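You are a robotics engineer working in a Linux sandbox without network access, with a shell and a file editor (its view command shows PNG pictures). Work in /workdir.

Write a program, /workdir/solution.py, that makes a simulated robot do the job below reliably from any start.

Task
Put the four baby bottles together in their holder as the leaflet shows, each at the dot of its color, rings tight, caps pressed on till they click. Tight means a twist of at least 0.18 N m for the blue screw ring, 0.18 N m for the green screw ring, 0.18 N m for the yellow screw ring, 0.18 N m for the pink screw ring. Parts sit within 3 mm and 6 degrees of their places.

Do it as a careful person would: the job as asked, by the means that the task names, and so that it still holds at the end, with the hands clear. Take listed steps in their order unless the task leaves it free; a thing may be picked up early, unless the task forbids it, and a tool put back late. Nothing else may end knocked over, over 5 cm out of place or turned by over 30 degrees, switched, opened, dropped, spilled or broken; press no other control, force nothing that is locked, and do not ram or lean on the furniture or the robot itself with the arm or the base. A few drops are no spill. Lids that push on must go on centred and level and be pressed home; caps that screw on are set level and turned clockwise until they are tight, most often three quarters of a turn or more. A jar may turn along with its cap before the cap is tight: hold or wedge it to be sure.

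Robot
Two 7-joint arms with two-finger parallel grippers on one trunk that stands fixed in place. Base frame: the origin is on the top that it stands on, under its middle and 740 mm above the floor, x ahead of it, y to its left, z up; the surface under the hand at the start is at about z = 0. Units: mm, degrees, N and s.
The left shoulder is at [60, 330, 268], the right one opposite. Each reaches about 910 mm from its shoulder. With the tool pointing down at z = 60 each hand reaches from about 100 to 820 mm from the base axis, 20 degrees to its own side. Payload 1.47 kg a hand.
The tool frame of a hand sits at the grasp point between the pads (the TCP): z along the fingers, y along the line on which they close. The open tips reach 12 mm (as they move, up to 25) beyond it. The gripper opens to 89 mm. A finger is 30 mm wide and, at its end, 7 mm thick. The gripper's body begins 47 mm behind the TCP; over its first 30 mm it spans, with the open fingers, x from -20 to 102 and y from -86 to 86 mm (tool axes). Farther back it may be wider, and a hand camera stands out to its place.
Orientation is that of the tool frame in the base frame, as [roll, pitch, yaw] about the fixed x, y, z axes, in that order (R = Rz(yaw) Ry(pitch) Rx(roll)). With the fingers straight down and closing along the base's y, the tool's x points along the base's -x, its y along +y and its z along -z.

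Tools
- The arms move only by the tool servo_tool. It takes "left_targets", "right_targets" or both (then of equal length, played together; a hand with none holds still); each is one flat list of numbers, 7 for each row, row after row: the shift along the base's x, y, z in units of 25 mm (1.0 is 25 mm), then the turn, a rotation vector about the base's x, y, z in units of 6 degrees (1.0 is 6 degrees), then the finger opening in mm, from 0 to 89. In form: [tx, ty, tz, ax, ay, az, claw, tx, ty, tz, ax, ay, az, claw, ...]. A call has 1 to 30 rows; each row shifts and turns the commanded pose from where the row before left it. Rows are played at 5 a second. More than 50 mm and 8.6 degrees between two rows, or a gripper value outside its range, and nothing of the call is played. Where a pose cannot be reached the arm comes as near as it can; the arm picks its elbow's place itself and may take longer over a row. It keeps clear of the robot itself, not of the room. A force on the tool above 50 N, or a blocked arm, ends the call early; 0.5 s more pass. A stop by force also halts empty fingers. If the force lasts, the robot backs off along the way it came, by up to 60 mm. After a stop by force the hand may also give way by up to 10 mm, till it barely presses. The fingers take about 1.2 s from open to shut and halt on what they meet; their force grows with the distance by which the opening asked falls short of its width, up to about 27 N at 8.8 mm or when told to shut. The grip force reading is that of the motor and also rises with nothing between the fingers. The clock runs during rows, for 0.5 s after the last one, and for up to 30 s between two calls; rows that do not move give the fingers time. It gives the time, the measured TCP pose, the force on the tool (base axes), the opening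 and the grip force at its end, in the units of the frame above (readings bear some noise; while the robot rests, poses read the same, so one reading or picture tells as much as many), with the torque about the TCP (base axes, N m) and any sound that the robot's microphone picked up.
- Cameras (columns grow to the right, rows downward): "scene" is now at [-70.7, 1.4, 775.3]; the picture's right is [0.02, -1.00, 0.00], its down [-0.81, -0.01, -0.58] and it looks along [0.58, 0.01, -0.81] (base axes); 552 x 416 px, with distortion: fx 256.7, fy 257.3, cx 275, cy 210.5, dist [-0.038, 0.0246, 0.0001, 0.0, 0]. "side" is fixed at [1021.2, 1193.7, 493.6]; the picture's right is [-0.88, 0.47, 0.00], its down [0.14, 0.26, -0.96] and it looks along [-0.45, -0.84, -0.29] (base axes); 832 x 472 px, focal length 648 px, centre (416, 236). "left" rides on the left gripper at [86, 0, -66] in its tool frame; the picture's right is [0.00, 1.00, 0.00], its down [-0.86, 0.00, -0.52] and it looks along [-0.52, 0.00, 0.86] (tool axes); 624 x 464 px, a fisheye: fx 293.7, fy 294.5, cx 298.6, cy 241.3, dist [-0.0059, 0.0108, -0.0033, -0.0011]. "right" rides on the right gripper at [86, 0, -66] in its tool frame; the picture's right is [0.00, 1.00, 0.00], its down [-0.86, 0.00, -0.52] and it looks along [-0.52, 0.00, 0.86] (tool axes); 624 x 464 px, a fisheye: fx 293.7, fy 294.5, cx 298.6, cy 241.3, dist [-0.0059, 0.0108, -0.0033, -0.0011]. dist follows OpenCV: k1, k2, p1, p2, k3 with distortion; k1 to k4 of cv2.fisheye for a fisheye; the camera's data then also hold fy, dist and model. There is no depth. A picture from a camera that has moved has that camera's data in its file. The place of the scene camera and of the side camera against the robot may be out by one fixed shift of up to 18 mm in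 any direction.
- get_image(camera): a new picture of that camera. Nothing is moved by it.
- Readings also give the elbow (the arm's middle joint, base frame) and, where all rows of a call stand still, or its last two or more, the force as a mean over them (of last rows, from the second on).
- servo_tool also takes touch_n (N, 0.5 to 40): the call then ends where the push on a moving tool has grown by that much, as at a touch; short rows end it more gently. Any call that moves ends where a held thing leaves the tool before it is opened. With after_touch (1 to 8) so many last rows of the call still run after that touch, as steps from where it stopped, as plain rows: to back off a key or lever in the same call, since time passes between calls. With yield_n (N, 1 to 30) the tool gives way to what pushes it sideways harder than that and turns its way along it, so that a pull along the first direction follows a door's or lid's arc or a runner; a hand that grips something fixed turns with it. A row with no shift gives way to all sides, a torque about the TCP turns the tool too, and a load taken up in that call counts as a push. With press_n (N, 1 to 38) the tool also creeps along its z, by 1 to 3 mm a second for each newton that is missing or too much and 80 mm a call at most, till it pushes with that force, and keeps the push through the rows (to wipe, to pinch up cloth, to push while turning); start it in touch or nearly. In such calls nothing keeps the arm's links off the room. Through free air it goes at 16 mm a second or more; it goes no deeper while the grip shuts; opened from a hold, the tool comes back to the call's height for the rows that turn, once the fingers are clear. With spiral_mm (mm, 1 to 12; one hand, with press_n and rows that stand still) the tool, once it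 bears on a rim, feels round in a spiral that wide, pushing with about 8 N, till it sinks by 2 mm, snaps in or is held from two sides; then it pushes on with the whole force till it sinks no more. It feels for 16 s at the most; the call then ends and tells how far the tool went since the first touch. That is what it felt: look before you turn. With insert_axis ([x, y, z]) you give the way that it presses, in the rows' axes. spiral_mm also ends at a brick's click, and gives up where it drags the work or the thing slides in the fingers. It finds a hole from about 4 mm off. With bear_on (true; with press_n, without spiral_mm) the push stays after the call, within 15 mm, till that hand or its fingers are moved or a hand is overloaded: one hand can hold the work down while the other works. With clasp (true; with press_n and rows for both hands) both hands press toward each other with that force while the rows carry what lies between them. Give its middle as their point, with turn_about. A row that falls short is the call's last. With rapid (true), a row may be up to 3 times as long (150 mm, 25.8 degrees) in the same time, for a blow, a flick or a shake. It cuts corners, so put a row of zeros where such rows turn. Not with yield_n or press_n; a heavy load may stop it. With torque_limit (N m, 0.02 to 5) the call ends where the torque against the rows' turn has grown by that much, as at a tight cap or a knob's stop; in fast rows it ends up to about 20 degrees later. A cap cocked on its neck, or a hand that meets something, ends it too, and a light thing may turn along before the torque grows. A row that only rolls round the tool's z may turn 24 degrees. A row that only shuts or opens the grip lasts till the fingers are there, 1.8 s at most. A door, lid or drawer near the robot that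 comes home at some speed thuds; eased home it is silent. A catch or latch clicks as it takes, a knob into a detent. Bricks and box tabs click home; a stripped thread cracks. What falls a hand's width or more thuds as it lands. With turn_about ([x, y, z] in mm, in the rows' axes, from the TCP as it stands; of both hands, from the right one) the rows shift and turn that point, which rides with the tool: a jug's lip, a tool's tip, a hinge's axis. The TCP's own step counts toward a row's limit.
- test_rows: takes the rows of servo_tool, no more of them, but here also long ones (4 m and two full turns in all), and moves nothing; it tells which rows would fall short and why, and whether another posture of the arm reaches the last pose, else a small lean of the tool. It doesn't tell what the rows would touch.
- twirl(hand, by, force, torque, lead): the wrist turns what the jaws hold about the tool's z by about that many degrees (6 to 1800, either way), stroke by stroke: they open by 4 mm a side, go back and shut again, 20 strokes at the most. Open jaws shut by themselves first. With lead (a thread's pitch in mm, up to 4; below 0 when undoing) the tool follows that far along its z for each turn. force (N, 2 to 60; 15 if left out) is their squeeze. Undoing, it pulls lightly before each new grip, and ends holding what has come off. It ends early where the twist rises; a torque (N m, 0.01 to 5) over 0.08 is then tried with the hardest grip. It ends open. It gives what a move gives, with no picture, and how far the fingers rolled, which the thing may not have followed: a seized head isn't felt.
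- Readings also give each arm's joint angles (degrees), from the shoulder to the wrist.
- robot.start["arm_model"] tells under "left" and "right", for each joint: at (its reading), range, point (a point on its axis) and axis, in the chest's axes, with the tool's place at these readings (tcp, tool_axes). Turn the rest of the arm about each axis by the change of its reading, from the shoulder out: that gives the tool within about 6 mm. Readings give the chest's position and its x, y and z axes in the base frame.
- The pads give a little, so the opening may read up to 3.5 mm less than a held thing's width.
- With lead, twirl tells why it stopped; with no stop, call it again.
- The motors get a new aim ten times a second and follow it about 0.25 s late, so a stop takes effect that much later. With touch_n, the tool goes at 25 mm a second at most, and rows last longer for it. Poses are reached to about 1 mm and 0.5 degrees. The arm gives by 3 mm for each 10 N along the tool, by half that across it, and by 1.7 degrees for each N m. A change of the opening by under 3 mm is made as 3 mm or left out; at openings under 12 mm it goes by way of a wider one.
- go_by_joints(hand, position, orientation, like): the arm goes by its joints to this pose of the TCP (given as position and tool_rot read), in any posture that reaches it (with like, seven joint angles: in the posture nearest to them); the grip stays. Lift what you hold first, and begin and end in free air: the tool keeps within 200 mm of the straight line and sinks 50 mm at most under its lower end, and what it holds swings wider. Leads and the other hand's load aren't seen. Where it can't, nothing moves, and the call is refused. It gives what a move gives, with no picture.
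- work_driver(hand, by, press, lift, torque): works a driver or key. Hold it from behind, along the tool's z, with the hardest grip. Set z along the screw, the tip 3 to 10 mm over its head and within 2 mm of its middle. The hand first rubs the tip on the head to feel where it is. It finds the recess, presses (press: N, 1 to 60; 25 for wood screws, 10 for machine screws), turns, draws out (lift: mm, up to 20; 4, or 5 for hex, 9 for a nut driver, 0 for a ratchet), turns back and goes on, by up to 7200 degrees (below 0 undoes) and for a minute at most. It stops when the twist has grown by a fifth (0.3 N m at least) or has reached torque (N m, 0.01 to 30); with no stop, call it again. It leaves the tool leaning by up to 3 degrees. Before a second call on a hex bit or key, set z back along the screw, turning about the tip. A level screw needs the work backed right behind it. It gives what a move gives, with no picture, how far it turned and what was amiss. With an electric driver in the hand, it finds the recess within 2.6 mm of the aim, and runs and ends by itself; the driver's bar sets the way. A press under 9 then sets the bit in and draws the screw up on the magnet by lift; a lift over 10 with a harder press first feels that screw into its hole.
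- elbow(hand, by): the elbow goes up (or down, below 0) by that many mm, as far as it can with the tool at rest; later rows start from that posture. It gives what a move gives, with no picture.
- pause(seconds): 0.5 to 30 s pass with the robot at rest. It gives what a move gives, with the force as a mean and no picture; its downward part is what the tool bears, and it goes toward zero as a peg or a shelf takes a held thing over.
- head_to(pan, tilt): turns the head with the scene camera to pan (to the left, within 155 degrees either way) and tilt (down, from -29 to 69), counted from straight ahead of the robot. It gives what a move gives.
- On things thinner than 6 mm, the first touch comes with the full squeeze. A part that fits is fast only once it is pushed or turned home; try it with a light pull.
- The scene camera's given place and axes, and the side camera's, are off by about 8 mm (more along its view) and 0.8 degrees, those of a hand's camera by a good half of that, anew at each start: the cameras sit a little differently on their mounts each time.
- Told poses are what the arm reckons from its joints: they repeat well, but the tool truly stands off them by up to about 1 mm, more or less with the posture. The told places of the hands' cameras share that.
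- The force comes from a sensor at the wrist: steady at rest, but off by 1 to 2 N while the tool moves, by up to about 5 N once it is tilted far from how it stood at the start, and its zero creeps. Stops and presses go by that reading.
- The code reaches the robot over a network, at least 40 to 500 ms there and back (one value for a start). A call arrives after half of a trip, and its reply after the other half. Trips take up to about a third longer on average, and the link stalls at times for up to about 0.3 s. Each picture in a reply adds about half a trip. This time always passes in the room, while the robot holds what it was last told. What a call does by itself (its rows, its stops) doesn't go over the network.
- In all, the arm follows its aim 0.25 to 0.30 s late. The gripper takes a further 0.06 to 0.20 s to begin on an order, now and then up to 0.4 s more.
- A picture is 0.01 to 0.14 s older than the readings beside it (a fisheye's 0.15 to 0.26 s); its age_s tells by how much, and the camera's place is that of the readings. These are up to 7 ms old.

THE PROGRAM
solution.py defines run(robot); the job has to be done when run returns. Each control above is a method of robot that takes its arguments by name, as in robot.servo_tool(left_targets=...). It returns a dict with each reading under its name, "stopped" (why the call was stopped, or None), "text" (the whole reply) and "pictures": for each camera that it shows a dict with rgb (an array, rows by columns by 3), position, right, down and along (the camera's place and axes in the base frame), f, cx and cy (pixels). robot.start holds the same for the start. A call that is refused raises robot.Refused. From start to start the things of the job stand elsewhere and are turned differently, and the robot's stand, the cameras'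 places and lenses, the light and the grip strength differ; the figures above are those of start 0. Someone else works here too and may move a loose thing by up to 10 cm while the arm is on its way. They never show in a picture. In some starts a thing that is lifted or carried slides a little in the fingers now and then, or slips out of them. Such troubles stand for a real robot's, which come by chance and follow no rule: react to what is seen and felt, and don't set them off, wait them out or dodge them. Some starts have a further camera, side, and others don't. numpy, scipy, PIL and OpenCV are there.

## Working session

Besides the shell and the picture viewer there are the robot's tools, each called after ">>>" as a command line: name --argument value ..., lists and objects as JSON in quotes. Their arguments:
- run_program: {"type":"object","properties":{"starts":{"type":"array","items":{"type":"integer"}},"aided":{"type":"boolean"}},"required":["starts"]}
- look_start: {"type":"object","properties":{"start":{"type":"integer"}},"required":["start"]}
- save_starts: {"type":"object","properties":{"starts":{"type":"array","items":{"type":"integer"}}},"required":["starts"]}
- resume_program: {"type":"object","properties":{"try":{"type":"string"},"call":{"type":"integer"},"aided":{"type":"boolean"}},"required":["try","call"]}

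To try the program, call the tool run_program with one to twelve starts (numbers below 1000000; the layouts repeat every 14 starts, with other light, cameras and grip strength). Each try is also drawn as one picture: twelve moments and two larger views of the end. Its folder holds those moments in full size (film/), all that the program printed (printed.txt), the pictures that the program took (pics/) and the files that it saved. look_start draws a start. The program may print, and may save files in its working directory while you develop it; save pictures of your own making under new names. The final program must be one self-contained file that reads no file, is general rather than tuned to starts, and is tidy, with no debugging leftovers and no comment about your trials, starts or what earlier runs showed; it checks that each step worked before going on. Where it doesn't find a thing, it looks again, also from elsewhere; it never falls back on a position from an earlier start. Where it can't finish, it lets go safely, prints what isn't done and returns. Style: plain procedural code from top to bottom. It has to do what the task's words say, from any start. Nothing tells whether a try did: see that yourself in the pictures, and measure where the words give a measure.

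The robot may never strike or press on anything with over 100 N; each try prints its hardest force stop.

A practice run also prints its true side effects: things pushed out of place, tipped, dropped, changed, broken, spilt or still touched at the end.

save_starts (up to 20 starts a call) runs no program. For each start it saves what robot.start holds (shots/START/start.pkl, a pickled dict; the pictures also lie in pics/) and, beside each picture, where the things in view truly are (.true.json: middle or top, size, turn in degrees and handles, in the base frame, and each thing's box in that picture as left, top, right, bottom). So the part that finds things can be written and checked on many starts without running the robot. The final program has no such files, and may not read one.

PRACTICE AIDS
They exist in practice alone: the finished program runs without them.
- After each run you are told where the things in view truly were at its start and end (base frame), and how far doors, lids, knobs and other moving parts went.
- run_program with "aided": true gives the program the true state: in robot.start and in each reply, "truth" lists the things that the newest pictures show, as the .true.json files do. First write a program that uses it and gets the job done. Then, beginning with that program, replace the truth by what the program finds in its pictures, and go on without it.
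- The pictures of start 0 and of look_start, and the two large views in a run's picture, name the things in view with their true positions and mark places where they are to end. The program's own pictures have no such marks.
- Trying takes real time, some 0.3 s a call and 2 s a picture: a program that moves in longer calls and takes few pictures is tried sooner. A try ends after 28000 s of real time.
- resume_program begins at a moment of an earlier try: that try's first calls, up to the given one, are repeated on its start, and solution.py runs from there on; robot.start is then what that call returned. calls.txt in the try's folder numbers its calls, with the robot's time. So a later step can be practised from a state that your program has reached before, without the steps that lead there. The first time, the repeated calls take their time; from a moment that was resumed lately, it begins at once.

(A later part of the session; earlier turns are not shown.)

```bash
cd /workdir && cat src/head.py src/motion.py
```

```text
"""Assemble four baby bottles in their holder: bottles, vent tubes, nipples, rings, caps."""
import collections
import functools
import itertools

import cv2
import numpy as np
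from scipy.optimize import least_squares
from scipy.spatial.transform import Rotation

HANDS = ("left", "right")
SIDE = {"left": 1, "right": -1}
OTHER = {"left": "right", "right": "left"}
SHOULDER = {"left": np.array([60.0, 330.0, 268.0]), "right": np.array([60.0, -330.0, 268.0])}
UP = np.array([0.0, 0.0, 1.0])
OPEN = 88.0
PARK_Z = 320.0
SAFE_Z = 200.0
# Distances from an arm's foot: the least and the most at which it works, below which its wrist has to be flipped,
# up to which it can push firmly, and within which it is in the other arm's way.
NEAREST = 130.0
REACH = 700.0
CRAMPED = 240.0
STRONG = 650.0
FOREIGN = 200.0
# Joint angles in the usual posture and with the wrist flipped, the tool being at one and the same place.
USUAL = np.array([0.0, -40.0, 0.0, 143.0, 0.0, 77.0, 50.0])
FLIPPED = np.array([-60.0, -15.0, 49.0, 118.0, -168.0, -72.0, -146.0])

COLOURS = ("pink", "yellow", "green", "blue")
# Hue (from, to) and saturation (from, to) of each tint, after white balance.
TINTS = {"pink": (-60, 10, 0.2, 9), "yellow": (43, 70, 0.5, 9), "green": (80, 165, 0.2, 9), "blue": (190, 240, 0.22, 9),
         "cream": (28, 65, 0.12, 0.65), "white": (-60, 300, 0, 0.28), "pale": (-60, 300, 0, 0.55)}
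# The edges that a round thing shows from above. Each is the outline round some circles (radius, height over its foot).
EDGES = {
    "well": [[(32.8, 22)], [(27.4, 22)]],
    "bottle": [[(26.2, 0), (27.3, 3.5), (27.1, 73.5), (20.4, 100)], [(20.2, 100)], [(17.2, 100)]],
    "tube": [[(20.2, 71.7), (20.2, 73.2)], [(9.7, 76.9)]],
    "nipple": [[(20, 1.2), (20.4, 2.7)], [(13.9, 3.2), (14, 13.7), (11, 20.2), (5, 28.2), (4.8, 34.2), (2.5, 37)]],
    "ring": [[(25.8, 0), (26.4, 10), (23.2, 18.5)], [(23.4, 18.5)], [(14.3, 18.5)]],
    "cap": [[(26, 0.8), (26.7, 19.8), (25, 29.8), (20.5, 39.3), (15.5, 44.8), (6, 46.8)]],
}
# The cut (radius, height) through each part's wall, and the tilts at which it comes to rest after a fall.
WALLS = {
    "bottle": [(0, 0), (25, 0), (27.2, 3), (27.2, 73.5), (25, 79), (20.3, 84), (20.3, 100), (17.2, 100), (17.2, 80), (0, 80)],
    "tube": [(0, 0), (3.5, 0), (3.5, 65), (17.3, 65), (17.3, 70), (20.2, 70), (20.2, 73), (9.3, 73), (9.3, 77), (0, 77)],
    "nipple": [(11, 0), (20.3, 0), (20.3, 3), (14, 3), (14, 13), (11, 20), (5.5, 28), (5.3, 33), (2.5, 36.5), (0, 37), (0, 24), (11, 13)],
    "ring": [(20.5, 0), (26.2, 0), (26.2, 11), (23.3, 11), (23.3, 17.5), (14.8, 17.5), (14.8, 16), (20.5, 16)],
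    "cap": [(0, 0), (26.2, 0), (26.2, 19), (25, 29), (20.5, 39), (15.5, 44), (6, 46.5), (0, 46.5)],
}
RESTS = {"bottle": (0, 90), "tube": (0, 77, 95, 165, 180), "nipple": (0, 30, 90, 115, 140), "ring": (0, 20, 90, 160, 180),
         "cap": (0, 20, 95, 118, 180)}
# How well a part that shows clearly matches a picture: lying, and with its axis upright.
MATCHES = {"bottle": (1.05, 1.05), "tube": (0.72, 0.62), "nipple": (1.3, 1.45), "ring": (1.1, 1.5), "cap": (1.25, 1.45)}
# The heights over its foot at which a fallen part may be gripped, the best first.
WAISTS = {"bottle": (58.0, 42.0, 26.0), "tube": (22.0, 32.0, 14.0), "nipple": (10.0,), "ring": (10.0,), "cap": (18.0,)}
# Balls (x, y, z, radius) in the tool's axes that fill the gripper, its camera and the wrist.
HAND = [(0, -58, -58, 22), (0, 58, -58, 22), (0, 0, -80, 38), (86, 0, -66, 27), (0, 0, -120, 50), (0, 0, -170, 50), (0, 0, -230, 55)]
# The tool's leans (camera side up) with which a part can be set down, and the place where the hands pass one over.
LEANS = (-25.0, 60.0)
MEETING = np.array([430.0, 0.0, 300.0])
# A circle (radius, height) on which a thing shows its tint.
SKIN = {"bottle": (22, 80), "tube": (13, 73), "nipple": (7, 12), "ring": (19, 18), "cap": (12, 30)}
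PLATE_Z = 10.0
WELL_Z = 32.0
DOT_RADIUS = 6.0
DOT_Z = 10.8
DOT_PITCH = 84.7
DOT_TO_WELL = 41.6
# The parts in the leaflet's order. height: foot to top; depth: foot to TCP in the grip; wide, shut: openings asked
# before and in the grip; gap: opening that results; hover, carry: TCP heights; meet, seat: height of the foot where
# the part first bears on the one below, and where it ends.
PARTS = {
    "bottle": dict(height=100, depth=70.0, wide=72, shut=0, gap=52.8, hover=175, carry=200, lead=30, meet=10.0, seat=10.0, under="well"),
    "tube": dict(height=78, depth=98.0, wide=34, shut=0, gap=20.1, hover=165, carry=238, lead=76, meet=42.7, seat=40.0, under="bottle"),
    "nipple": dict(height=36, depth=28.8, wide=44, shut=18, gap=19.5, hover=105, carry=200, lead=10, meet=117.4, seat=113.0, under="tube"),
    "ring": dict(height=18.5, depth=24.0, wide=68, shut=0, gap=51.9, hover=100, carry=200, lead=44, meet=107.5, seat=99.0, under="nipple"),
    "cap": dict(height=46, depth=32.5, wide=70, shut=46, gap=50.4, hover=115, carry=205, lead=40, meet=113.0, seat=112.0, under="ring"),
}
# Scores from which on a fallen part counts as found: at once, and after everything has been searched.
CERTAIN = 0.82
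LIKELY = 0.72
SLIDE = 9.0
DEEPEST = 32.0
FIRM = 40.0
THREAD = 4.0
TWIST = 0.24
RING_STEP = 46.5
LEDGE_GRIP = 36.2

state = {"aim": {}, "grip": {}, "mount": {}, "heard": [], "views": collections.deque(maxlen=24)}


class Trouble(Exception):
    """A step did not go as it should."""


# ---------------------------------------------------------------- moving the arms

def turn(vector):
    """Rotation matrix of a rotation vector in degrees."""
    return Rotation.from_rotvec(np.radians(vector)).as_matrix()


def upright(yaw, lean=0.0):
    """Tool orientation with the fingers down and the camera toward the given bearing, its side raised by the lean."""
    return turn(yaw * UP) @ turn([0.0, 180.0 - lean, 0.0]) @ np.diag([-1.0, -1.0, 1.0])


def bearing(vector):
    return np.degrees(np.arctan2(vector[1], vector[0]))


def heading(angle):
    return np.array([np.cos(np.radians(angle)), np.sin(np.radians(angle))])


def wrap(angle):
    return (angle + 180.0) % 360.0 - 180.0


def at(xy, z):
    return np.array([xy[0], xy[1], z], float)


def apart(one, other):
    """Level distance between places."""
    return np.linalg.norm(one[..., :2] - other[..., :2], axis=-1)


def reading(hand, name):
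    return np.array(state["last"][f"{hand}_{name}"], float)


def pose(hand):
    return reading(hand, "position"), Rotation.from_euler("xyz", reading(hand, "tool_rot"), degrees=True).as_matrix()


def tip(gap):
    """How far the fingertips reach beyond the TCP at this opening."""
    return np.sqrt(55.0 ** 2 - (gap / 2 - 9.0) ** 2) - 30.0


def holding():
    """Whether the fingers still hold what they took."""
    if not state["held"]:
        return False
    hand = state["held"]["hand"]
    gap = reading(hand, "finger_gap")
    return gap > max(state["held"]["gap"] - 5.0, 1.0) and (reading(hand, "grasp_force") > 1.0 or gap > state["grip"][hand] + 1.0)


def carrying(hand):
    return bool(state["held"]) and state["held"]["hand"] == hand


def note(reply):
    """Keep the readings and sounds of a call, and see that nothing was lost in it. Returns why it stopped, or None."""
    state["last"] = reply
    state["heard"] += [text for text in reply["text"].split("\n") if text.startswith("heard")]
    if state["held"] and not holding():
        state["left at"] = reading(state["held"]["hand"], "position")
        raise Trouble(f"the {state['held']['kind']} slipped out")
    return reply["stopped"]


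def play(hand, poses, **options):
    """Lead the commanded pose through poses. Returns why it stopped, or None."""
    rows = []
    for position, rotation in poses:
        before, facing = state["aim"][hand]
        spin = np.degrees(Rotation.from_matrix(rotation @ facing.T).as_rotvec())
        count = int(np.linalg.norm(position - before) / 48.0) + 1
        rows += [[*(position - before) / (25.0 * count), *spin / (6.0 * count), state["grip"][hand]]] * count
        state["aim"][hand] = position, rotation
    for first in range(0, len(rows), 30):
        targets = [float(value) for row in rows[first:first + 30] for value in row]
        if note(state["robot"].servo_tool(**{f"{hand}_targets": targets}, **options)):
            state["aim"][hand] = pose(hand)
            return state["last"]["stopped"]
    return None


def line(hand, position, rotation=None, step=30.0, rest=0):
    """Poses along the straight way from the commanded pose, and some at rest at its end."""
    start, facing = state["aim"][hand]
    rotation = facing if rotation is None else rotation
    spin = np.degrees(Rotation.from_matrix(rotation @ facing.T).as_rotvec())
    count = int(max(np.linalg.norm(position - start) / step, np.linalg.norm(spin) / 8.0)) + 1
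    shares = np.minimum(np.arange(1, count + rest + 1) / count, 1.0)
    return [(start + (position - start) * share, turn(spin * share) @ facing) for share in shares]


def move(hand, position, rotation=None, step=30.0, rest=0, **options):
    """Move straight through free air, making up for what the arm stood off its aim."""
    state["aim"][hand] = pose(hand)
    return play(hand, line(hand, position, rotation, step, rest), **options)


def around(hand, radius, angle, z):
    """A place by its distance and bearing from the arm's foot."""
    return at(SHOULDER[hand][:2] + radius * heading(angle), z)


def within(hand, place, near=NEAREST, far=REACH):
    """The place, brought to between these distances from the arm's foot, and into reach at its height."""
    far = min(far, 74.0 + np.sqrt(645.0 ** 2 - (place[2] - 21.0) ** 2))
    return around(hand, np.clip(apart(place, SHOULDER[hand]), near, far), bearing(place - SHOULDER[hand]), place[2])


def reaches(hand, place):
    return NEAREST - 12.0 < apart(place, SHOULDER[hand]) < REACH and apart(place, SHOULDER[OTHER[hand]]) > FOREIGN


def cramped(hand, place):
    """Close to its own foot the arm has to work with the wrist flipped outward."""
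    return apart(place, SHOULDER[hand]) < CRAMPED


def flipped(hand):
    return reading(hand, "joint angles")[5] < 0.0


def yaw_range(hand, place):
    """The least and the greatest yaw that suit the wrist at this place."""
    middle = bearing(place - SHOULDER[hand])
    if not cramped(hand, place):
        return middle - 80.0, middle + 80.0
    widest = np.clip((apart(place, SHOULDER[hand]) - 92.0) * 1.33, 30.0, 130.0)
    return tuple(sorted(middle + SIDE[hand] * np.array([20.0, widest])))


def swing(hand, position, yaw):
    """Swing round the arm's own foot to a place in free air."""
    start, facing = state["aim"][hand] = pose(hand)
    foot = SHOULDER[hand]
    wrist = 0.0 if flipped(hand) else SIDE[hand] * reading(hand, "joint angles")[6]
    angles = np.array([bearing(start - foot), bearing(position - foot)])
    radii = np.array([apart(start, foot), apart(position, foot)])
    yaws = angles + [wrist + wrap(bearing(facing[:, 0]) - angles[0] - wrist), wrap(yaw - angles[1])]
    heights = np.array([start[2], position[2]])
    poses = line(hand, start, upright(yaws[0]))
    length = np.linalg.norm([np.ptp(radii), np.ptp(heights), radii.max() * np.radians(np.ptp(angles))])
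    count = int(max(length / 40.0, np.ptp(yaws) / 8.0)) + 1
    for share in np.arange(1, count + 1) / count:
        angle, radius, z, spin = (ends[0] + (ends[1] - ends[0]) * share for ends in (angles, radii, heights, yaws))
        poses.append((around(hand, radius, angle, z), upright(spin)))
    stopped = play(hand, [(within(hand, place, 0.0), rotation) for place, rotation in poses + poses[-1:]])
    if stopped or np.linalg.norm(reading(hand, "position") - position) > 6.0:
        raise Trouble(f"the {hand} hand did not get to {position.round()}: {stopped or 'out of reach'}")


def tool_at(hand, joints):
    """The tool's pose at these joint angles."""
    model = state["model"][hand]
    position, rotation = np.array(model["tcp"]), np.array(model["tool_axes"]).T
    for zero, point, axis, angle in reversed(list(zip(model["at"], model["point"], model["axis"], joints))):
        spin = turn((angle - zero) * np.array(axis))
        position, rotation = point + spin @ (position - point), spin @ rotation
    return position + state["last"]["chest position"], rotation


def by_joints(hand, position, rotation, joints):
    """Go to a pose in the posture nearest to these joint angles; False if the robot refuses."""
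    angles = Rotation.from_matrix(rotation).as_euler("xyz", degrees=True)
    try:
        stopped = note(state["robot"].go_by_joints(hand=hand, position=position.tolist(), orientation=angles.tolist(), like=joints.tolist()))
    except state["robot"].Refused:
        return False
    state["aim"][hand] = position, rotation
    if stopped:
        raise Trouble(f"the {hand} hand did not get to {position.round()}: {stopped}")
    return True


def glide(hand, position, rotation):
    """Go through free air to a pose with the elbow upright over the arm's line; False if that cannot be done."""
    def misses(joints):
        place, facing = tool_at(hand, joints)
        return np.r_[place - position, 200.0 * Rotation.from_matrix(facing @ rotation.T).as_rotvec(), 0.02 * joints[2]]

    outward, start = bearing(position - SHOULDER[hand]), reading(hand, "joint angles")
    wrist = SIDE[hand] * wrap(bearing(rotation[:, 0]) - outward)
    guess = [-38.0, 10.0, 154.0, -170.0, -63.0, wrist - 200.0] if flipped(hand) else [0.0, 0.0, 120.0, 0.0, 60.0, wrist]
    limits = np.transpose(state["model"][hand]["range"]) + [[4.0], [-4.0]]
    goal = least_squares(misses, np.clip([-SIDE[hand] * outward, *guess], *limits), bounds=limits).x
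    stages = np.linspace(start, goal, int(abs(goal[0] - start[0]) / 80.0) + 2)[1:-1]
    return all(by_joints(hand, *tool_at(hand, joints), joints) for joints in stages) and by_joints(hand, position, rotation, goal)


def change_posture(hand, start, goal):
    """Take the arm from one posture to the other in the free air ahead of it, in shorter steps where a long one is refused."""
    position, rotation = tool_at(hand, start)
    if not by_joints(hand, position, rotation, start):
        swing(hand, position, bearing(rotation[:, 0]))
    start, share, step = reading(hand, "joint angles"), 0.0, 0.125 if carrying(hand) else 1.0
    while share < 1.0:
        joints = start + (goal - start) * min(share + step, 1.0)
        if by_joints(hand, *tool_at(hand, joints), joints):
            share += step
        elif step > 0.02:
            step /= 2.0
        else:
            raise Trouble(f"the {hand} arm could not change its posture")


def travel(hand, position, yaw, height=SAFE_Z, work=None):
    """Bring the hand to a position, in the posture for the place where it is to work, its elbow not sticking out."""
    flip = cramped(hand, position if work is None else work)
    if reading(hand, "position")[2] < height - 5.0 or abs(reading(hand, "finger_gap") - state["grip"][hand]) > 3.0 and not carrying(hand):
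        rise(hand, height)
    if not flipped(hand) and abs(reading(hand, "joint angles")[2]) > 40.0:
        note(state["robot"].elbow(hand=hand, by=150.0))
    if flipped(hand) != flip:
        change_posture(hand, *((USUAL, FLIPPED) if flip else (FLIPPED, USUAL)))
    above = within(hand, at(position, max(position[2], height)))
    arrived = glide(hand, above, upright(yaw)) or flip and all(glide(hand, place, upright(yaw)) for place in (within(hand, above, 190.0), above))
    if not arrived:
        swing(hand, above, yaw)
    if position[2] < height and move(hand, within(hand, position), upright(yaw), step=5.0, rest=1, touch_n=8.0):
        raise Trouble(f"the {hand} hand met something over {position.round()}")


def tilt_to(hand, position, rotation):
    """Bring the tool to a pose close by that may lean far."""
    if rotation[2, 2] < -0.99 or not glide(hand, position, rotation):
        move(hand, position, rotation, step=15.0, rest=1)


def roll(hand, yaw):
    """Turn the wrist alone to this yaw."""
    position, rotation = state["aim"][hand]
    middle = bearing(position - SHOULDER[hand])
    by = wrap(yaw - middle) - wrap(bearing(rotation[:, 0]) - middle)
    angles = np.linspace(0.0, by, int(abs(by) / 23.0) + 2)[1:]
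    play(hand, [(position, turn(-angle * rotation[:, 2]) @ rotation) for angle in [*angles, by]])


def fingers(hand, gap):
    """Open or shut the fingers; returns the opening that they come to."""
    state["grip"][hand] = gap
    play(hand, [state["aim"][hand]] * 2)
    return float(reading(hand, "finger_gap"))


def park(hand):
    place = around(hand, 380.0, SIDE[hand] * 14.0, PARK_Z)
    if np.linalg.norm(reading(hand, "position") - place) > 10.0:
        travel(hand, place, 0.0, 260.0)


def sink(hand, goal, guard, slowly=0.0):
    """Go down to the goal, the last stretch slowly; True if the hand met something on the way."""
    rotation = state["aim"][hand][1]
    if 0.0 < slowly < reading(hand, "position")[2] - goal[2] and move(hand, goal + slowly * UP, rotation, step=5.0, touch_n=guard):
        return True
    return bool(move(hand, goal, rotation, step=1.5 if slowly else 5.0, rest=1, touch_n=guard))


def rise(hand, z):
    position, rotation = pose(hand)
    return move(hand, at(position, max(z, position[2])), upright(bearing(rotation[:, 0])), step=20.0)


def give(hand):
    """How far the tool shifts (mm) and tilts (degrees) for each newton that pushes it up."""
    position, elbow = reading(hand, "position"), reading(hand, "elbow")
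    wrist = position + at((-76.0 if flipped(hand) else 76.0) * heading(bearing(elbow - position)), 247.0)
    shift, tilt = 0.28 * UP, np.zeros(3)
    for joint, softness in ((SHOULDER[hand], 1.04), (elbow, 0.77), (wrist, 3.64)):
        lever = (position - joint) / 1000.0
        bend = softness * np.cross(lever, UP)
        shift, tilt = shift + np.cross(bend, lever), tilt + np.degrees(bend / 1000.0)
    return shift, tilt


def loaded(hand, position, yaw, force):
    """The aim that keeps the tool upright at this place while it pushes down with this force."""
    shift, tilt = give(hand)
    return position - force * shift, turn(-force * tilt) @ upright(yaw)


def press(hand, position, yaw, force, zero):
    """Push straight down from a place in touch; returns the place from which that push holds."""
    for goal in (force,) * 5 if force < 25.0 else (22.0, force, force, force, force):
        if play(hand, line(hand, *loaded(hand, position, yaw, goal), step=3.0, rest=2)):
            raise Trouble("the push was stopped")
        missing = goal - (reading(hand, "ft_force")[2] - zero)
        if goal == force and abs(missing) < 2.0:
            break
        position = position - np.clip(missing * give(hand)[0][2], -3.0, 3.0) * UP
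    return position


def ease(hand, position, yaw):
    """Take the push off."""
    play(hand, line(hand, position, upright(yaw), step=5.0, rest=1))
```

```bash
cd /workdir && cat src/job.py
```

```text
# ---------------------------------------------------------------- finding the holder and the parts

def dot_rows(view, order):
    """Sets of dots that lie in a row as the holder's do, each as {number in the row: (pixel, place)}."""
    found = view.setdefault("dots", None) or dots(view)
    view["dots"] = found
    for first, last in itertools.combinations(range(4), 2):
        for (_, one), (_, other) in itertools.product(found[order[first]], found[order[last]]):
            if abs(apart(one, other) / (last - first) - DOT_PITCH) < (5.0 if view["trusted"] else 13.0):
                places = one + np.outer(np.arange(4) - first, other - one) / (last - first)
                yield {k: dot for k in range(4) for dot in found[order[k]] if apart(dot[1], places[k]) < 4.0}


def wells_from(view, row):
    """The four wells and the bearing from them to their dots, reckoned from the dot nearest to the camera."""
    angle = bearing(row[min(row)][1] - row[max(row)][1]) - 90.0
    nearest = min(row, key=lambda k: apart(row[k][1], view["eye"]))
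    places = row[nearest][1] + np.outer(nearest - np.arange(4), at(DOT_PITCH * heading(angle + 90.0), 0.0))
    return places - at(DOT_TO_WELL * heading(angle), 0.0), wrap(angle)


def wells_match(view, row):
    """How well wells show beside this row of four dots, the camera's height being judged by the row's length."""
    scale = 3.0 * DOT_PITCH / apart(row[0][1], row[3][1])
    view = dict(view, eye=at(view["eye"], DOT_Z + scale * (view["eye"][2] - DOT_Z)))
    row = {k: (pixel, unproject(view, pixel, DOT_Z)) for k, (pixel, _) in row.items()}
    return np.mean([fit(view, "well", place, 4.0)[1] for place in wells_from(view, row)[0]])


def spot_holder(view):
    """Note where the holder is and, the first time, the order of its colours; returns the dots seen."""
    if "order" not in state:
        options = [(wells_match(view, row), order)
                   for order in itertools.permutations(COLOURS) for row in list(dot_rows(view, order))[:1] if len(row) == 4]
        if not options or max(options)[0] < 0.5:
            return None
        state["order"] = max(options)[1]
    row = max(dot_rows(view, state["order"]), key=len, default={})
    if len(row) < 3:
        return None
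    state["wells"], state["facing"] = wells_from(view, row)
    state.setdefault("middle", state["wells"].mean(0))
    return row


def well(colour):
    return state["wells"][state["order"].index(colour)]


def survey():
    """Yield views of the table from one place after another."""
    for hand, radius, angle in (("left", 400, -8), ("right", 380, -10), ("right", 500, 28), ("left", 500, -30),
                                ("right", 340, 45), ("left", 340, -45), ("right", 520, 0), ("left", 460, 10)):
        state["grip"][hand] = OPEN
        try:
            park(OTHER[hand])
            travel(hand, around(hand, radius, angle, PARK_Z), 0.0)
        except Trouble:
            withdraw()
        state["views"].append(look(hand))
        yield state["views"][-1]


def find_holder():
    if not any(spot_holder(view) for view in survey()):
        raise Trouble("the holder was not found")


def calibrate(hand):
    """Find how the camera really sits on the hand, from the holder's dots seen from three sides."""
    park(OTHER[hand])
    for _ in range(3):
        facing, seen = state["facing"], []
        middle = state["wells"].mean(0)[:2] + 41.0 * heading(facing) + SIDE[hand] * 40.0 * heading(facing + 90.0)
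        for z, yaw in ((240.0, 60.0), (240.0, -60.0), (280.0, 0.0), (150.0, 0.0)):
            travel(hand, within(hand, at(middle, z), 260.0, 620.0), facing + yaw)
            view = look(hand)
            seen += [(view, k, pixel) for k, (pixel, _) in (spot_holder(view) or {}).items()]

        def misses(guess):
            places = at(guess[6:8], DOT_Z) - np.outer(np.arange(4), at(DOT_PITCH * heading(guess[8] + 90.0), 0.0))
            off = [project(mounted(view, guess[:6]), places[k]) - pixel for view, k, pixel in seen]
            return np.concatenate([*off, guess[:3] * 0.04, guess[3:6] * 0.3])

        if len(seen) >= 12:
            first = state["wells"][0][:2] + DOT_TO_WELL * heading(state["facing"])
            best = least_squares(misses, np.r_[np.zeros(6), first, state["facing"]])
            if best.fun[:-6].std() < 0.7:
                state["mount"][hand] = best.x[:6]
                return
        else:
            find_holder()
    raise Trouble(f"the {hand} camera could not be calibrated")


def tint_of(kind, colour):
    return {"tube": "white", "nipple": "cream"}.get(kind, colour)


def off_limits(places):
    """Where the hands keep out: at the leaflet, which stands on the robot's side of the holder, and back toward the wall."""
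    offsets = places - state["middle"]
    return (offsets[..., 0] < np.where(np.abs(offsets[..., 1]) < 220.0, -135.0, -185.0)) | (places[..., 0] < 80.0)


def loose(place):
    """Whether a part could be waiting at this place."""
    return apart(state["wells"], place).min() > 55.0 and not off_limits(place) and any(reaches(hand, place) for hand in HANDS)


def sightings(kind, colour):
    """Yield places where the part may stand: clear ones from the latest views, then from new views, doubtful ones last.

    An arm changes its posture only for a clear one."""
    tint = tint_of(kind, colour)
    for least, anew in ((1.0, False), (0.75, False), (0.75, True), (0.5, False)):
        for view in survey() if anew else list(state["views"])[::-1]:
            if (kind, tint) not in view["hits"]:
                view["hits"][kind, tint] = search(view, kind, tint)
            hits = [(min(score, 0.85) + score / 10 - apart(place, well(colour)) / 2000.0, place)
                    for score, place in view["hits"][kind, tint]
                    if score > least and loose(place) and (score > 0.75 or not any(cramped(hand, place) for hand in HANDS))]
            for _, place in sorted(hits, key=lambda hit: -hit[0]):
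                if all(other != kind or apart(place, gone) > 30.0 for other, gone in view["gone"]):
                    yield place


def forget(kind, place):
    """The views taken so far are out of date at this place."""
    for view in state["views"]:
        view["gone"].append((kind, place))


def clear_yaw(hand, place, wish, low):
    """The yaw nearest to the wish that suits the wrist and, for a low grip, keeps the gripper off the bottles."""
    def merit(yaw):
        x, y = ((state["wells"] - place) @ upright(yaw))[:, :2].T
        gaps = np.hypot(np.maximum(np.abs(x - 41.0) - 61.0, 0.0), np.maximum(np.abs(y) - 86.0, 0.0))
        return low * min(gaps.min(), 50.0) - abs(wrap(yaw - wish)) / 10.0

    least, most = yaw_range(hand, place)
    more = 0.0 if cramped(hand, place) else 40.0
    return max(np.arange(least - more, most + more, 2.0), key=merit)


def close_look(hand, kind, guesses, yaw):
    """Look at the part from just above it; returns the guess of its foot that both views bear out best, or None."""
    part = PARTS[kind]
    above = within(hand, guesses[0][0] + (part["height"] + tip(part["wide"]) + 12.0) * UP)
    move(hand, above, upright(yaw), step=10.0, rest=1, touch_n=6.0)
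    view = look(hand)
    fits = [(*fit(view, kind, guess, 3.0), guess, before) for guess, before in guesses]
    place, score, *_ = max(fits, key=lambda item: item[1] + item[3] - apart(item[0], item[2]) / 10.0 + item[0][2] / 100.0)
    return place if score > 0.6 else None


def hover(hand, kind, colour, place, wish):
    """Look for the part near the place, and go just above it; returns its foot, or None."""
    part, tint = PARTS[kind], tint_of(kind, colour)
    state["grip"][hand] = part["wide"]
    for _ in range(4):
        yaw = clear_yaw(hand, place, wish, part["depth"] < 60)
        travel(hand, at(place[:2] - 20.0 * heading(yaw), part["hover"]), yaw, work=place)
        view = look(hand)
        state["views"].append(view)
        spot_holder(view)
        hits = [(score if tint in COLOURS else min(score, 0.8) - apart(spot, place) / 1000.0, spot)
                for score, spot in search(view, kind, tint, place, 130.0) if score > 0.55 and loose(spot)]
        if not hits:
            return None
        spot = max(hits, key=lambda hit: hit[0])[1]
        if apart(spot, place) < 15.0:
            foot = close_look(hand, kind, fit_heights(view, kind, spot), yaw)
            if foot is not None:
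                return foot
        if not reaches(hand, spot):
            return None
        place = spot
    return None


def overlook(hand, colour, z=SAFE_Z):
    """A view from above this well, wherever the holder now is, and the yaw for work there."""
    for _ in range(3):
        park(OTHER[hand])
        place = well(colour)
        least, most = yaw_range(hand, place)
        yaw = np.clip(state["facing"], least + 5.0, most - 5.0)
        travel(hand, at(place[:2] - 30.0 * heading(yaw), z), yaw, z, place)
        view = look(hand)
        if not spot_holder(view):
            if holding():
                travel(hand, within(hand, at(place[:2] - 30.0 * heading(yaw), PARK_Z), 260.0, 620.0), yaw)
                spot_holder(look(hand))
            else:
                find_holder()
        elif apart(well(colour), place) < 12.0:
            return view, yaw
    raise Trouble("the holder is not in sight")


def seat(kind):
    return PARTS[kind]["seat"] if kind in PARTS else PLATE_Z


def on_top(view, kind, colour, z):
    """Where this kind of thing, its foot at this height, shows as the topmost one in the well, or None."""
    place, score = fit(view, kind, at(well(colour), z), 9.0 if kind == "tube" else 3.0)
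    under = PARTS[kind]["under"] if kind in PARTS else None
    rival = fit(view, under, at(well(colour), seat(under)), 3.0)[1] if under else 0.0
    return place if score > max(0.7, rival - 0.2) else None


# ---------------------------------------------------------------- handling the parts

def width(kind):
    return 2.0 * max(WALLS[kind])[0]


def take(hand, kind, foot, least, most):
    """Shut the fingers on the part and note how it sits in them; they open again unless they hold something that wide."""
    wide, gap = state["grip"][hand], fingers(hand, PARTS[kind]["shut"])
    position, rotation = pose(hand)
    before, state["held"] = state["held"], {"hand": hand, "kind": kind, "gap": gap, "lean": 0.0, **free_spot(hand),
                                            "foot": (foot - position) @ rotation * [1.0, 0.0, 1.0]}
    if holding() and least < gap < most:
        state["tried"] = []
        return True
    state["held"] = before
    fingers(hand, wide)
    return False


def pick(hand, kind, place, axis=UP):
    part = PARTS[kind]
    goal = within(hand, place + part["depth"] * axis)
    if kind == "tube":
        sink(hand, goal - 3.0 * UP, 3.0, 7.0)
        felt = reading(hand, "position")[2]
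        move(hand, at(goal, felt + 0.8))
        blocked = abs(felt - goal[2]) > 2.5
    else:
        blocked = sink(hand, goal, 6.0)
    if blocked or not take(hand, kind, place, part["gap"] - 4.2, part["gap"] + 4.2):
        raise Trouble(f"the fingers did not get round the {kind}")
    state["held"].update(origin=place, yaw=bearing(pose(hand)[1][:, 0]))
    state["taken at"] = place
    forget(kind, place)
    rise(hand, part["carry"])


def let_go():
    hand, gap = state["held"]["hand"], state["held"]["gap"]
    state["held"], state["left at"] = None, reading(hand, "position")
    fingers(hand, gap + 14.0)
    rise(hand, SAFE_Z)


def put_back():
    """Set the held part down at its resting place."""
    held = state["held"]
    hand, rotation = held["hand"], upright(held["yaw"], held["lean"])
    goal = held["origin"] - rotation @ held["foot"]
    above = at(goal, PARTS[held["kind"]]["carry"])
    travel(hand, above, held["yaw"], work=held["origin"])
    tilt_to(hand, above, rotation)
    sink(hand, goal - 8.0 * UP, 3.0, 18.0)
    let_go()
    state["views"].append(look(hand))


def free_spot(hand):
    """A resting place on the table beyond the holder, and the yaw along the holder with which the hand leans clear."""
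    ahead = (state["facing"] + 90.0) % 180.0 - 90.0
    return {"origin": at(state["wells"].mean(0)[:2] + 112.0 * heading(ahead), 0.0), "yaw": ahead - SIDE[hand] * 90.0}


def withdraw():
    """After trouble, get the hands up and clear, with what they still hold."""
    if not holding():
        state["held"] = None
    for hand in HANDS:
        state["aim"][hand] = pose(hand)
        if carrying(hand):
            rise(hand, PARTS[state["held"]["kind"]]["carry"])
        elif reading(hand, "position")[2] < SAFE_Z - 10.0:
            if reading(hand, "grasp_force") > 1.0 and reading(hand, "finger_gap") > 5.0:
                fingers(hand, min(reading(hand, "finger_gap") + 12.0, OPEN))
            rise(hand, SAFE_Z)


def hand_for(place, colour):
    """The hand that best reaches this place and, if possible, the well; the other one makes way."""
    hand = min(HANDS, key=lambda h: (not reaches(h, place), not reaches(h, well(colour)), cramped(h, place),
                                     cramped(h, well(colour)), apart(SHOULDER[h], place)))
    park(OTHER[hand])
    return hand


def fetch(kind, colour, wish):
    """Find a part that stands as it should and take it up; False if there is none."""
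    for place in itertools.islice(sightings(kind, colour), 6):
        hand = hand_for(place, colour)
        forget(kind, place)
        seen = hover(hand, kind, colour, place, wish)
        if seen is not None:
            pick(hand, kind, seen)
            return True
        forget(kind, place)
    return False


# ---------------------------------------------------------------- standing a fallen part up

def stack_tops():
    """The height of what stands in each well."""
    unders = [PARTS[state["next"][colour]]["under"] if state["next"][colour] else "cap" for colour in state["order"]]
    return np.array([PARTS[under]["seat"] + PARTS[under]["height"] if under in PARTS else WELL_Z for under in unders])


def landing_spots(kind, middle, span, step):
    """Places near the middle on which such a part may have landed: table, boards, empty wells, bottles that wait for it."""
    level = grid(at(middle, 0.0), span, step)
    gaps = apart(level[:, None], state["wells"])
    spots = [level[gaps[:, stack_tops() > WELL_Z].min(1, initial=np.inf) > 35.0] + PLATE_Z / 2 * UP]
    for gap, colour in zip(gaps.T, state["order"]):
        if state["next"][colour] == kind:
            spots.append(level[gap < 42.0] + (WELL_Z if kind == "bottle" else PARTS[kind]["meet"]) * UP)
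    spots = np.concatenate(spots)
    return spots[(np.min([apart(spots, SHOULDER[hand]) for hand in HANDS], 0) < REACH) & ~off_limits(spots)]


def standing_parts(views, middle, least):
    """Kind and foot of the parts that show upright round this place."""
    return [(kind, place) for view, (kind, tint) in itertools.product(views, sorted({(k, tint_of(k, c)) for k in PARTS for c in COLOURS}))
< truncated lines 336-444 >
...take the part by its top from a grip with this lean."""
    return (lean > 97.0) | (lean < -72.0) & (lean > -125.0) if kind == "tube" else (lean > 137.0) & (kind in ("ring", "cap"))


def plan_grip(hand, kind, middle, axis, things):
    """The pose for a grip that is clear of all else, has not failed before, and lets the part be stood up best."""
    positions, rotations, off = grips(kind, middle, axis)
    centres, radii = hand_balls(positions, rotations, kind)
    floor = middle[2] - rest_height(kind, axis[2])[0]
    clear = np.min([clearance(centres - back * rotations[:, None, :, 2], radii, floor, things) for back in (0.0, 40.0)], 0)
    lean = lean_for(rotations, axis)
    tilt = np.abs(lean - np.clip(lean, *LEANS))
    if kind == "tube":
        tilt = 200.0 * ~passable(kind, lean)
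    else:
        tilt = np.where(passable(kind, lean), 40.0 + 0.3 * np.abs(lean - 180.0), tilt)
    slant = np.degrees(np.arccos(np.minimum(-rotations[:, 2, 2], 1.0)))
    least, most = yaw_range(hand, middle)
    wrist = np.abs(wrap(bearing(rotations[..., 0].T) - (least + most) / 2))
    twisted = wrist > (most - least) / 2 + (0.0 if cramped(hand, middle) else 70.0)
    merit = (30.0 * np.minimum(clear, 2.0) - tilt - 0.3 * slant - 5.0 * np.maximum(slant - 35.0, 0.0)
             - 50.0 * np.abs(rotations[:, 2, 1]) - 0.5 * off - 0.02 * wrist - 500.0 * twisted)
    for position, rotation in state["tried"]:
        failed = hand_balls(position[None], rotation[None], kind)[0][0]
        fingertips = np.linalg.norm(centres[:, -4:, None] - failed[-4:], axis=-1).min(2).mean(1)
        merit -= 8.0 * np.maximum(12.0 - fingertips, 0.0) + np.maximum(60.0 - np.linalg.norm(centres[:, 3] - failed[3], axis=-1), 0.0)
    if clear[merit.argmax()] < -5.0:
        raise Trouble(f"there is no room to grip the fallen {kind}")
    return positions[merit.argmax()], rotations[merit.argmax()]


def pick_fallen(hand, kind, middle, axis, things):
    """Take the part as it rests; returns the tool's lean at which it would stand upright."""
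    part = PARTS[kind]
    goal, rotation = plan_grip(hand, kind, middle, axis, things)
    state["tried"].append((goal, rotation))
    start = goal - 40.0 * rotation[:, 2]
    state["grip"][hand] = girth(kind)[1] + 11.0
    travel(hand, at(start, SAFE_Z + 20.0), bearing(rotation[:, 0]), work=middle)
    tilt_to(hand, at(start, SAFE_Z + 20.0), rotation)
    if sink(hand, start, 4.0) or move(hand, goal, rotation, step=3.0, rest=1, touch_n=4.0):
        move(hand, reading(hand, "position") - rotation[:, 2], rotation)
    position, rotation = pose(hand)
    if np.linalg.norm(position - goal) > 14.0 or not take(hand, kind, middle - part["height"] / 2 * axis, *girth(kind)):
        move(hand, position - 40.0 * rotation[:, 2], rotation, step=10.0)
        raise Trouble(f"the fingers did not get round the fallen {kind}")
    state["held"]["lean"] = 0.0 if kind == "tube" else np.clip(lean_for(rotation, axis), *LEANS)
    move(hand, at(position, part["carry"]), rotation, step=20.0)
    return lean_for(rotation, axis)


def turn_over(lean):
    """Pass a part that is held by its lower end to the other hand, which takes it from its top."""
    giver, kind, foot = (state["held"][key] for key in ("hand", "kind", "foot"))
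    taker, part = OTHER[giver], PARTS[kind]
    across, yaws = np.array([0.0, SIDE[taker], 0.0]), {giver: np.copysign(90.0, lean) * SIDE[taker], taker: 0.0}
    offered, facing = upright(yaws[giver], lean - np.copysign(90.0, lean)), turn([-90.0 * SIDE[taker], 0.0, 0.0]) @ upright(0.0)
    travel(giver, MEETING - 100.0 * across, yaws[giver], MEETING[2])
    move(giver, MEETING - offered @ foot, offered, rest=2)
    place = reading(giver, "position") + pose(giver)[1] @ foot
    state["grip"][taker] = 1.08 * part["wide"]
    travel(taker, place + 220.0 * across, 0.0, MEETING[2])
    move(taker, place + (part["depth"] + 70.0) * across, facing, rest=1)
    move(taker, place + (part["depth"] - 5.0 * (kind == "tube")) * across, facing, step=3.0, rest=1, touch_n=4.0)
    near = np.linalg.norm(reading(taker, "position") - place) < part["depth"] + 6.0
    if kind == "tube":
        place = reading(taker, "position") - part["depth"] * across
    if near and take(taker, kind, place, part["gap"] - 7.0, width(kind) + 3.0):
        fingers(giver, 1.08 * part["wide"])
    for hand in (taker, giver) if carrying(giver) else (giver, taker):
        position, rotation = pose(hand)
        move(hand, position - 80.0 * rotation[:, 2], rotation, step=15.0)
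        move(hand, MEETING + [0.0, 170.0 * SIDE[hand], 0.0], upright(yaws[hand]))
    park(OTHER[state["held"]["hand"]])


def pick_by_knob(hand, top, axis):
    """Take a tube that hangs in a stand or in a bottle, the tool leaning as it does."""
    part, yaw = PARTS["tube"], clear_yaw(hand, top, 0.0, False)
    foot = top - part["height"] * axis
    above = at(foot + part["depth"] * axis, part["hover"])
    state["grip"][hand] = part["wide"]
    travel(hand, above, yaw)
    move(hand, above, turn(np.degrees(np.cross(UP, axis))) @ upright(yaw), rest=1)
    pick(hand, "tube", foot, axis)
    state["held"]["origin"] = at(top, foot[2])


def recover(kind, colour, wish):
    """Find a part that has fallen and get it into a hand the right way up, if need be by way of the free spot."""
    for _ in range(4):
        middle, axis, views = find_fallen(kind, colour)
        hand, state["left at"] = hand_for(middle, colour), middle
        standing = axis[2] > 0.985 and apart(state["wells"], middle).min() > 70.0
        if standing and len(state["tried"]) % 2 == 0:
            state["tried"].append(pose(hand))
            seen = hover(hand, kind, colour, middle, wish)
            if seen is not None:
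                return pick(hand, kind, seen)
        if kind == "tube" and axis[2] > 0.9:
            level = PARTS[kind]["meet"] if apart(state["wells"], middle).min() < 30.0 else levels(kind)[0]
            return pick_by_knob(hand, at(middle + PARTS[kind]["height"] / 2 * axis, level + PARTS[kind]["height"]), axis)
        if kind == "tube" and not reaches(OTHER[hand], well(colour)) and reaches(OTHER[hand], middle):
            park(hand)
            hand = OTHER[hand]
        lean = pick_fallen(hand, kind, middle, axis, obstacles(views, middle))
        if passable(kind, lean) and (kind != "tube" or reaches(OTHER[hand], well(colour))):
            turn_over(lean)
        if (not carrying(hand) and kind == "tube") or (standing and abs(lean - state["held"]["lean"]) < 4.0):
            return None
        put_back()
    raise Trouble(f"the {kind} could not be stood up")


# ---------------------------------------------------------------- putting the bottles together

def lower(hand, kind, goal):
    """Lower the held part till it bears, feeling to each side if it stops early; returns how far it stays short."""
    bottom = goal - (0.0 if kind == "nipple" else SLIDE) * UP
    if not sink(hand, goal + 4.0 * UP, 12.0 if kind in ("bottle", "ring") else 4.0):
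        sink(hand, bottom, 5.0, 0.0 if kind in ("bottle", "ring") else 30.0)
    for aside in (*2.0 * spokes(4), np.zeros(3)):
        z = reading(hand, "position")[2]
        if z < goal[2] + (1.2 if kind == "tube" else 3.0) or kind in ("bottle", "nipple"):
            break
        move(hand, at(goal + aside, z + 3.0), state["aim"][hand][1], rest=1)
        sink(hand, bottom + aside, 5.0, 30.0)
    return reading(hand, "position")[2] - goal[2]


def set_on(colour):
    """Set the held part on what stands in this well, and let go."""
    hand, kind = state["held"]["hand"], state["held"]["kind"]
    part = PARTS[kind]
    view, yaw = overlook(hand, colour, part["carry"])
    target = on_top(view, part["under"], colour, seat(part["under"]))
    if target is None:
        raise Trouble(f"the place for the {kind} does not show")
    rotation = upright(state["held"]["yaw"] if state["held"]["lean"] > 20.0 else yaw, state["held"]["lean"])
    goal = at(target, part["meet"]) - rotation @ state["held"]["foot"]
    tilt_to(hand, at(goal, reading(hand, "position")[2]), rotation)
    move(hand, goal + part["lead"] * UP, rotation, step=15.0, rest=1)
    short = lower(hand, kind, goal)
    if short > SLIDE:
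        raise Trouble(f"the {kind} met something {short:.0f} mm over its place")
    if short < 1.0 - SLIDE:
        raise Trouble(f"the {kind} met nothing at its place")
    let_go()


def press_home(hand, kind, axis, yaw):
    """Push a tube or a cap home with the shut fingertips."""
    part = PARTS[kind]
    home = part["seat"] + part["height"] + tip(0.0)
    fingers(hand, 0.0)
    move(hand, at(axis, home + 12.0), upright(yaw), step=15.0, rest=2)
    zero = reading(hand, "ft_force")[2]
    sink(hand, at(axis, home - 4.0), 4.0, 10.0)
    position = at(axis, reading(hand, "position")[2])
    press(hand, position, yaw, FIRM, zero)
    z = reading(hand, "position")[2]
    ease(hand, position, yaw)
    rise(hand, SAFE_Z)
    if z > home + 1.0 or (kind == "cap" and not any("snap" in sound for sound in state["heard"])):
        raise Trouble(f"the {kind} did not go home")


def regrip(hand, axis, z, yaw):
    """Open, roll back to this yaw and take the ring by its upper step, the fingertips just over its ledge."""
    fingers(hand, 58.0)
    roll(hand, yaw)
    for _ in range(4):
        if move(hand, at(axis, z), upright(yaw), step=5.0, rest=1, touch_n=10.0):
            break
        gap = fingers(hand, 0.0)
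        if abs(gap - RING_STEP) < 2.5:
            return z
        fingers(hand, 58.0)
        z += 2.0 if gap > RING_STEP else -3.0
    raise Trouble("the fingers did not close on the ring")


def stroke(hand, position, yaw, end, force, zero):
    """Push the gripped ring down and turn it from one yaw to the other; returns why it stopped and how far it sank."""
    position = press(hand, position, yaw, force, zero)
    before = reading(hand, "position")[2]
    angles = np.linspace(0.0, end - yaw, int(abs(end - yaw) / 8.0) + 2)[1:]
    path = [loaded(hand, position + THREAD * angle / 360.0 * UP, yaw + angle, force) for angle in angles]
    stopped = play(hand, path, torque_limit=TWIST)
    z = reading(hand, "position")[2]
    if not stopped:
        ease(hand, at(position, z), end)
    return stopped, before - z


def screw_ring(hand, colour, axis):
    """Turn the ring down till it is tight. The push keeps the bottle from turning along."""
    least, most = yaw_range(hand, axis)
    tight = PARTS["ring"]["seat"] + LEDGE_GRIP
    state["grip"][hand] = 58.0
    move(hand, at(axis, SAFE_Z - 20.0), step=15.0, rest=2)
    zero = reading(hand, "ft_force")[2]
    for _ in range(int(1200.0 / (most - least))):
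        z = regrip(hand, axis, state["ring"][colour] + LEDGE_GRIP, most)
        last = z - THREAD * (most - least) / 360.0 < tight + 1.5
        stopped, sunk = stroke(hand, at(axis, z), most, least, FIRM if last else 20.0, zero)
        after = reading(hand, "position")[2]
        state["ring"][colour] = min(z - max(sunk, 0.0), after + 0.8) - LEDGE_GRIP
        if stopped and "torque" in stopped and after < tight + 2.0:
            fingers(hand, 58.0)
            rise(hand, SAFE_Z)
            return
    raise Trouble("the ring did not come tight")


def fasten(hand, kind, colour):
    """See that the part is on its bottle and make it fast; False if it is not there. A ring that has caught its thread is."""
    if not reaches(hand, well(colour)) or (kind in ("tube", "ring", "cap") and apart(SHOULDER[hand], well(colour)) > STRONG):
        hand = OTHER[hand]
    state["grip"][hand] = max(state["grip"][hand], 58.0)
    view, yaw = overlook(hand, colour)
    axis = on_top(view, kind, colour, {"nipple": seat(kind), "ring": state["ring"][colour]}.get(kind, PARTS[kind]["meet"]))
    if axis is None and kind == "ring" and state["ring"][colour] < PARTS[kind]["meet"] - 2.0:
        axis = well(colour)
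    if axis is not None and kind == "ring":
        screw_ring(hand, colour, axis)
    if axis is not None and kind in ("tube", "cap"):
        press_home(hand, kind, axis, yaw)
    return axis is not None


def bring(kind, colour, wish):
    """Get the part into a hand that reaches its well, if need be by way of the free spot."""
    for _ in range(2):
        if state["left at"] is not None or not fetch(kind, colour, wish):
            recover(kind, colour, wish)
        hand = state["held"]["hand"]
        if reaches(hand, well(colour)):
            return
        origin = free_spot(hand)["origin"]
        state["held"].update(origin=origin, yaw=clear_yaw(hand, origin, state["facing"], True))
        put_back()
    raise Trouble(f"no hand gets the {kind} to the {colour} well")


def empty_hands():
    withdraw()
    if holding():
        put_back()


def mount(kind, colour):
    """Fetch one part, set it on its bottle and make it fast, trying again after trouble; returns what went wrong, or None."""
    state.update({"heard": [], "tried": [], "taken at": None, "left at": None})
    hand, placed, wrong = None, False, []
    while len(wrong) < 12 and wrong.count(f"the {kind} was not found") < 2:
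        try:
            if wrong:
                withdraw()
            if holding() and len(wrong) % 2 == 0:
                placed = False
                put_back()
            if holding() or not placed:
                if not holding():
                    bring(kind, colour, 40.0 * (len(wrong) // 2))
                hand, placed = state["held"]["hand"], True
                state["ring"][colour] = PARTS["ring"]["meet"]
                set_on(colour)
            placed = fasten(hand, kind, colour)
            if placed:
                return None
            wrong.append(f"the {kind} does not show on its bottle")
        except (Trouble, state["robot"].Refused) as trouble:
            wrong.append(str(trouble))
    empty_hands()
    return wrong[-1]


def assemble():
    find_holder()
    for hand in HANDS[::-1]:
        calibrate(hand)
    for kind, following in zip(PARTS, [*PARTS, None][1:]):
        for number in (3, 0, 2, 1):
            colour = state["order"][number]
            if state["next"][colour] == kind:
                wrong = mount(kind, colour)
                if wrong:
                    print(f"{colour} bottle: {wrong}")
                else:
                    state["next"][colour] = following


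def stand_clear():
    empty_hands()
    for hand in HANDS:
        park(hand)


def run(robot):
    state.update(robot=robot, last=robot.start, model=robot.start["arm_model"], held=None, next=dict.fromkeys(COLOURS, "bottle"), ring={})
    for hand in HANDS:
        state["grip"][hand], state["aim"][hand] = OPEN, pose(hand)
    for step in (assemble, stand_clear):
        try:
            step()
        except (Trouble, robot.Refused) as trouble:
            print(f"stopped: {trouble}")
    for colour, kind in state["next"].items():
        if kind:
            print(f"not done: the {colour} bottle, from its {kind} on")
```

```bash
cd /workdir && sed -n 333,447p src/job.py
```

```text
def standing_parts(views, middle, least):
    """Kind and foot of the parts that show upright round this place."""
    return [(kind, place) for view, (kind, tint) in itertools.product(views, sorted({(k, tint_of(k, c)) for k in PARTS for c in COLOURS}))
            for score, place in search(view, kind, tint, middle, 160.0) if score > least and loose(place)]


def likely_poses(views, kind, colour, middle, span, step):
    """Poses of a fallen part round this place. A tube has no colour, so what looks like one at another part counts for less."""
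    poses = []
    for score, place, axis in search_fallen(views, kind, tint_of(kind, colour), landing_spots(kind, middle, span, step))[:6]:
        gaps = [apart(foot, place) for other, foot in standing_parts(views, place, 1.2) if other != kind] if kind == "tube" else []
        poses.append((score * np.interp(min(gaps, default=np.inf), (0.0, 60.0), (0.3, 1.0)), place, axis))
    return sorted(poses, key=lambda item: -item[0])


def inspect(kind, colour, place):
    """Look at a place from three sides; returns the likeliest poses of the part there as (score, middle, axis, views).

    A tube may also have slid back into its stand. A doubtful pose is given up after three grips in vain."""
    hand, views = min(HANDS, key=lambda h: (cramped(OTHER[h], place), abs(apart(SHOULDER[h], place) - 450.0))), []
    park(OTHER[hand])
    state["grip"][hand] = OPEN
    outward, holder = bearing(place - SHOULDER[hand]), state["wells"].mean(0)[:2]
    offset = place[:2] - 20.0 * heading(outward) - holder
    z = SAFE_Z if abs(offset @ heading(state["facing"])) < 140.0 else 260.0
    above = within(hand, at(holder + unit(offset) * min(np.linalg.norm(offset), 400.0), z), 340.0, 660.0)
    travel(hand, above, outward - 65.0, z)
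    for yaw in (-65.0, 0.0, 65.0):
        roll(hand, outward + yaw)
        views.append(look(hand))
        spot_holder(views[-1])
    state["views"].extend(views)
    hits = likely_poses(views, kind, colour, place, 110.0, 2.5)
    if kind == "tube" and state["taken at"] is not None:
        hits += [(score, foot + PARTS[kind]["height"] / 2 * UP, UP) for score, foot in search(views[1], kind, "white", state["taken at"], 6.0)]
    return [(score, middle, axis, views) for score, middle, axis in hits
            if score > CERTAIN or sum(apart(middle, position) < 60.0 for position, _ in state["tried"]) < 3]


def fallen_sightings(kind, colour):
    """Yield places where the part may lie: where it left the hand, those farther off in the views of there, then in new views."""
    if state["left at"] is not None:
        yield state["left at"]
    for view in itertools.chain(list(state["views"])[-3:], survey()):
        yield from (place for score, place, _ in likely_poses([view], kind, colour, view["eye"], 280.0, 3.5)[:3] if score > 0.62)


def find_fallen(kind, colour):
    """The middle and the axis of the part, however it rests, and the views that show it."""
    best, seen = (LIKELY,), []
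    for place in fallen_sightings(kind, colour):
        if all(apart(place, other) > 40.0 for other in seen):
            seen.append(place)
            try:
                best = max([best, *inspect(kind, colour, place)], key=lambda item: item[0])
            except Trouble:
                withdraw()
        if best[0] > (LIKELY if place is state["left at"] and not state["tried"] else CERTAIN):
            break
    if len(best) == 1:
        raise Trouble(f"the {kind} was not found")
    return best[1:]


def obstacles(views, middle):
    """Upright cylinders (x, y, radius, top) that fill the holder and what else stands round a fallen part."""
    found = [(*place[:2], radius, top) for place, stack in zip(state["wells"], stack_tops())
             for radius, top in ((55.0, PLATE_Z), (33.0, WELL_Z), (27.5, stack))]
    return np.array(found + [(*foot[:2], width(kind) / 2, foot[2] + PARTS[kind]["height"])
                             for kind, foot in standing_parts(views, middle, 0.8) if apart(foot, middle) > 35.0])


def girth(kind):
    """The least and the greatest opening with which a fallen part is held; a tube is taken by its stem."""
    return (2.5, 14.0) if kind == "tube" else (PARTS[kind]["gap"] - 7.0, width(kind) + 3.0)


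def hand_balls(positions, rotations, kind):
    """Centres and radii of the balls that fill the hand, open for this part, in each of these poses, the fingertips last."""
    gap = girth(kind)[1] + 11.0
    fingertips = [(x, y * (gap / 2 + 4.0), tip(gap - 14.0) - 4.0, 4.0) for y in (-1.0, 1.0) for x in (-11.0, 11.0)]
    balls = np.array(HAND + fingertips)
    return positions[:, None] + balls[:, :3] @ rotations.transpose(0, 2, 1), balls[:, 3]


def clearance(centres, radii, floor, things):
    """How far each set of balls keeps off the floor and off the cylinders."""
    gaps = np.maximum(centres[..., 2:] - things[:, 3], apart(centres[:, :, None], things) - things[:, 2]).min(2)
    return (np.minimum(gaps, centres[..., 2] - floor) - radii).min(1)


def grips(kind, middle, axis):
    """Tool poses for grips across the part from above or aslant, and how far each lies off the best hold."""
    backs = np.arange(10.0, 22.5, 1.5) if kind == "tube" else np.arange(0.0, 28.0, 3.0)
    choices = np.meshgrid(np.arange(36), np.radians(np.arange(-175.0, 181.0, 5.0)), backs, WAISTS[kind])
    rolls, leans, backs, heights = (values.reshape(-1, 1) for values in choices)
    closing = spokes(36)[rolls[:, 0], :2] @ np.linalg.svd([axis])[2][1:]
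    pointing = np.sin(leans) * np.cross(axis, closing) - np.cos(leans) * axis
    positions = middle + (heights - PARTS[kind]["height"] / 2) * axis - backs * pointing
    rotations = np.stack([np.cross(closing, pointing), closing, pointing], -1)
    depths = ((PARTS[kind]["height"] - heights) * np.cos(leans) - backs)[:, 0]
    fit_for_use = (pointing[:, 2] < -0.5) & (np.abs(closing[:, 2]) < 0.7) & (depths < DEEPEST)
    return positions[fit_for_use], rotations[fit_for_use], (backs + np.abs(WAISTS[kind][0] - heights) / 3.0)[fit_for_use, 0]


def lean_for(rotations, axis):
    """The tool's lean at which a part that is gripped in this way stands upright, from -160 to 200 degrees."""
    return wrap(np.degrees(np.arctan2(rotations[..., 0] @ axis, -rotations[..., 2] @ axis)) - 20.0) + 20.0


def passable(kind, lean):
    """Whether the other hand can take the part by its top from a grip with this lean."""
    return (lean > 97.0) | (lean < -72.0) & (lean > -125.0) if kind == "tube" else (lean > 137.0) & (kind in ("ring", "cap"))
```

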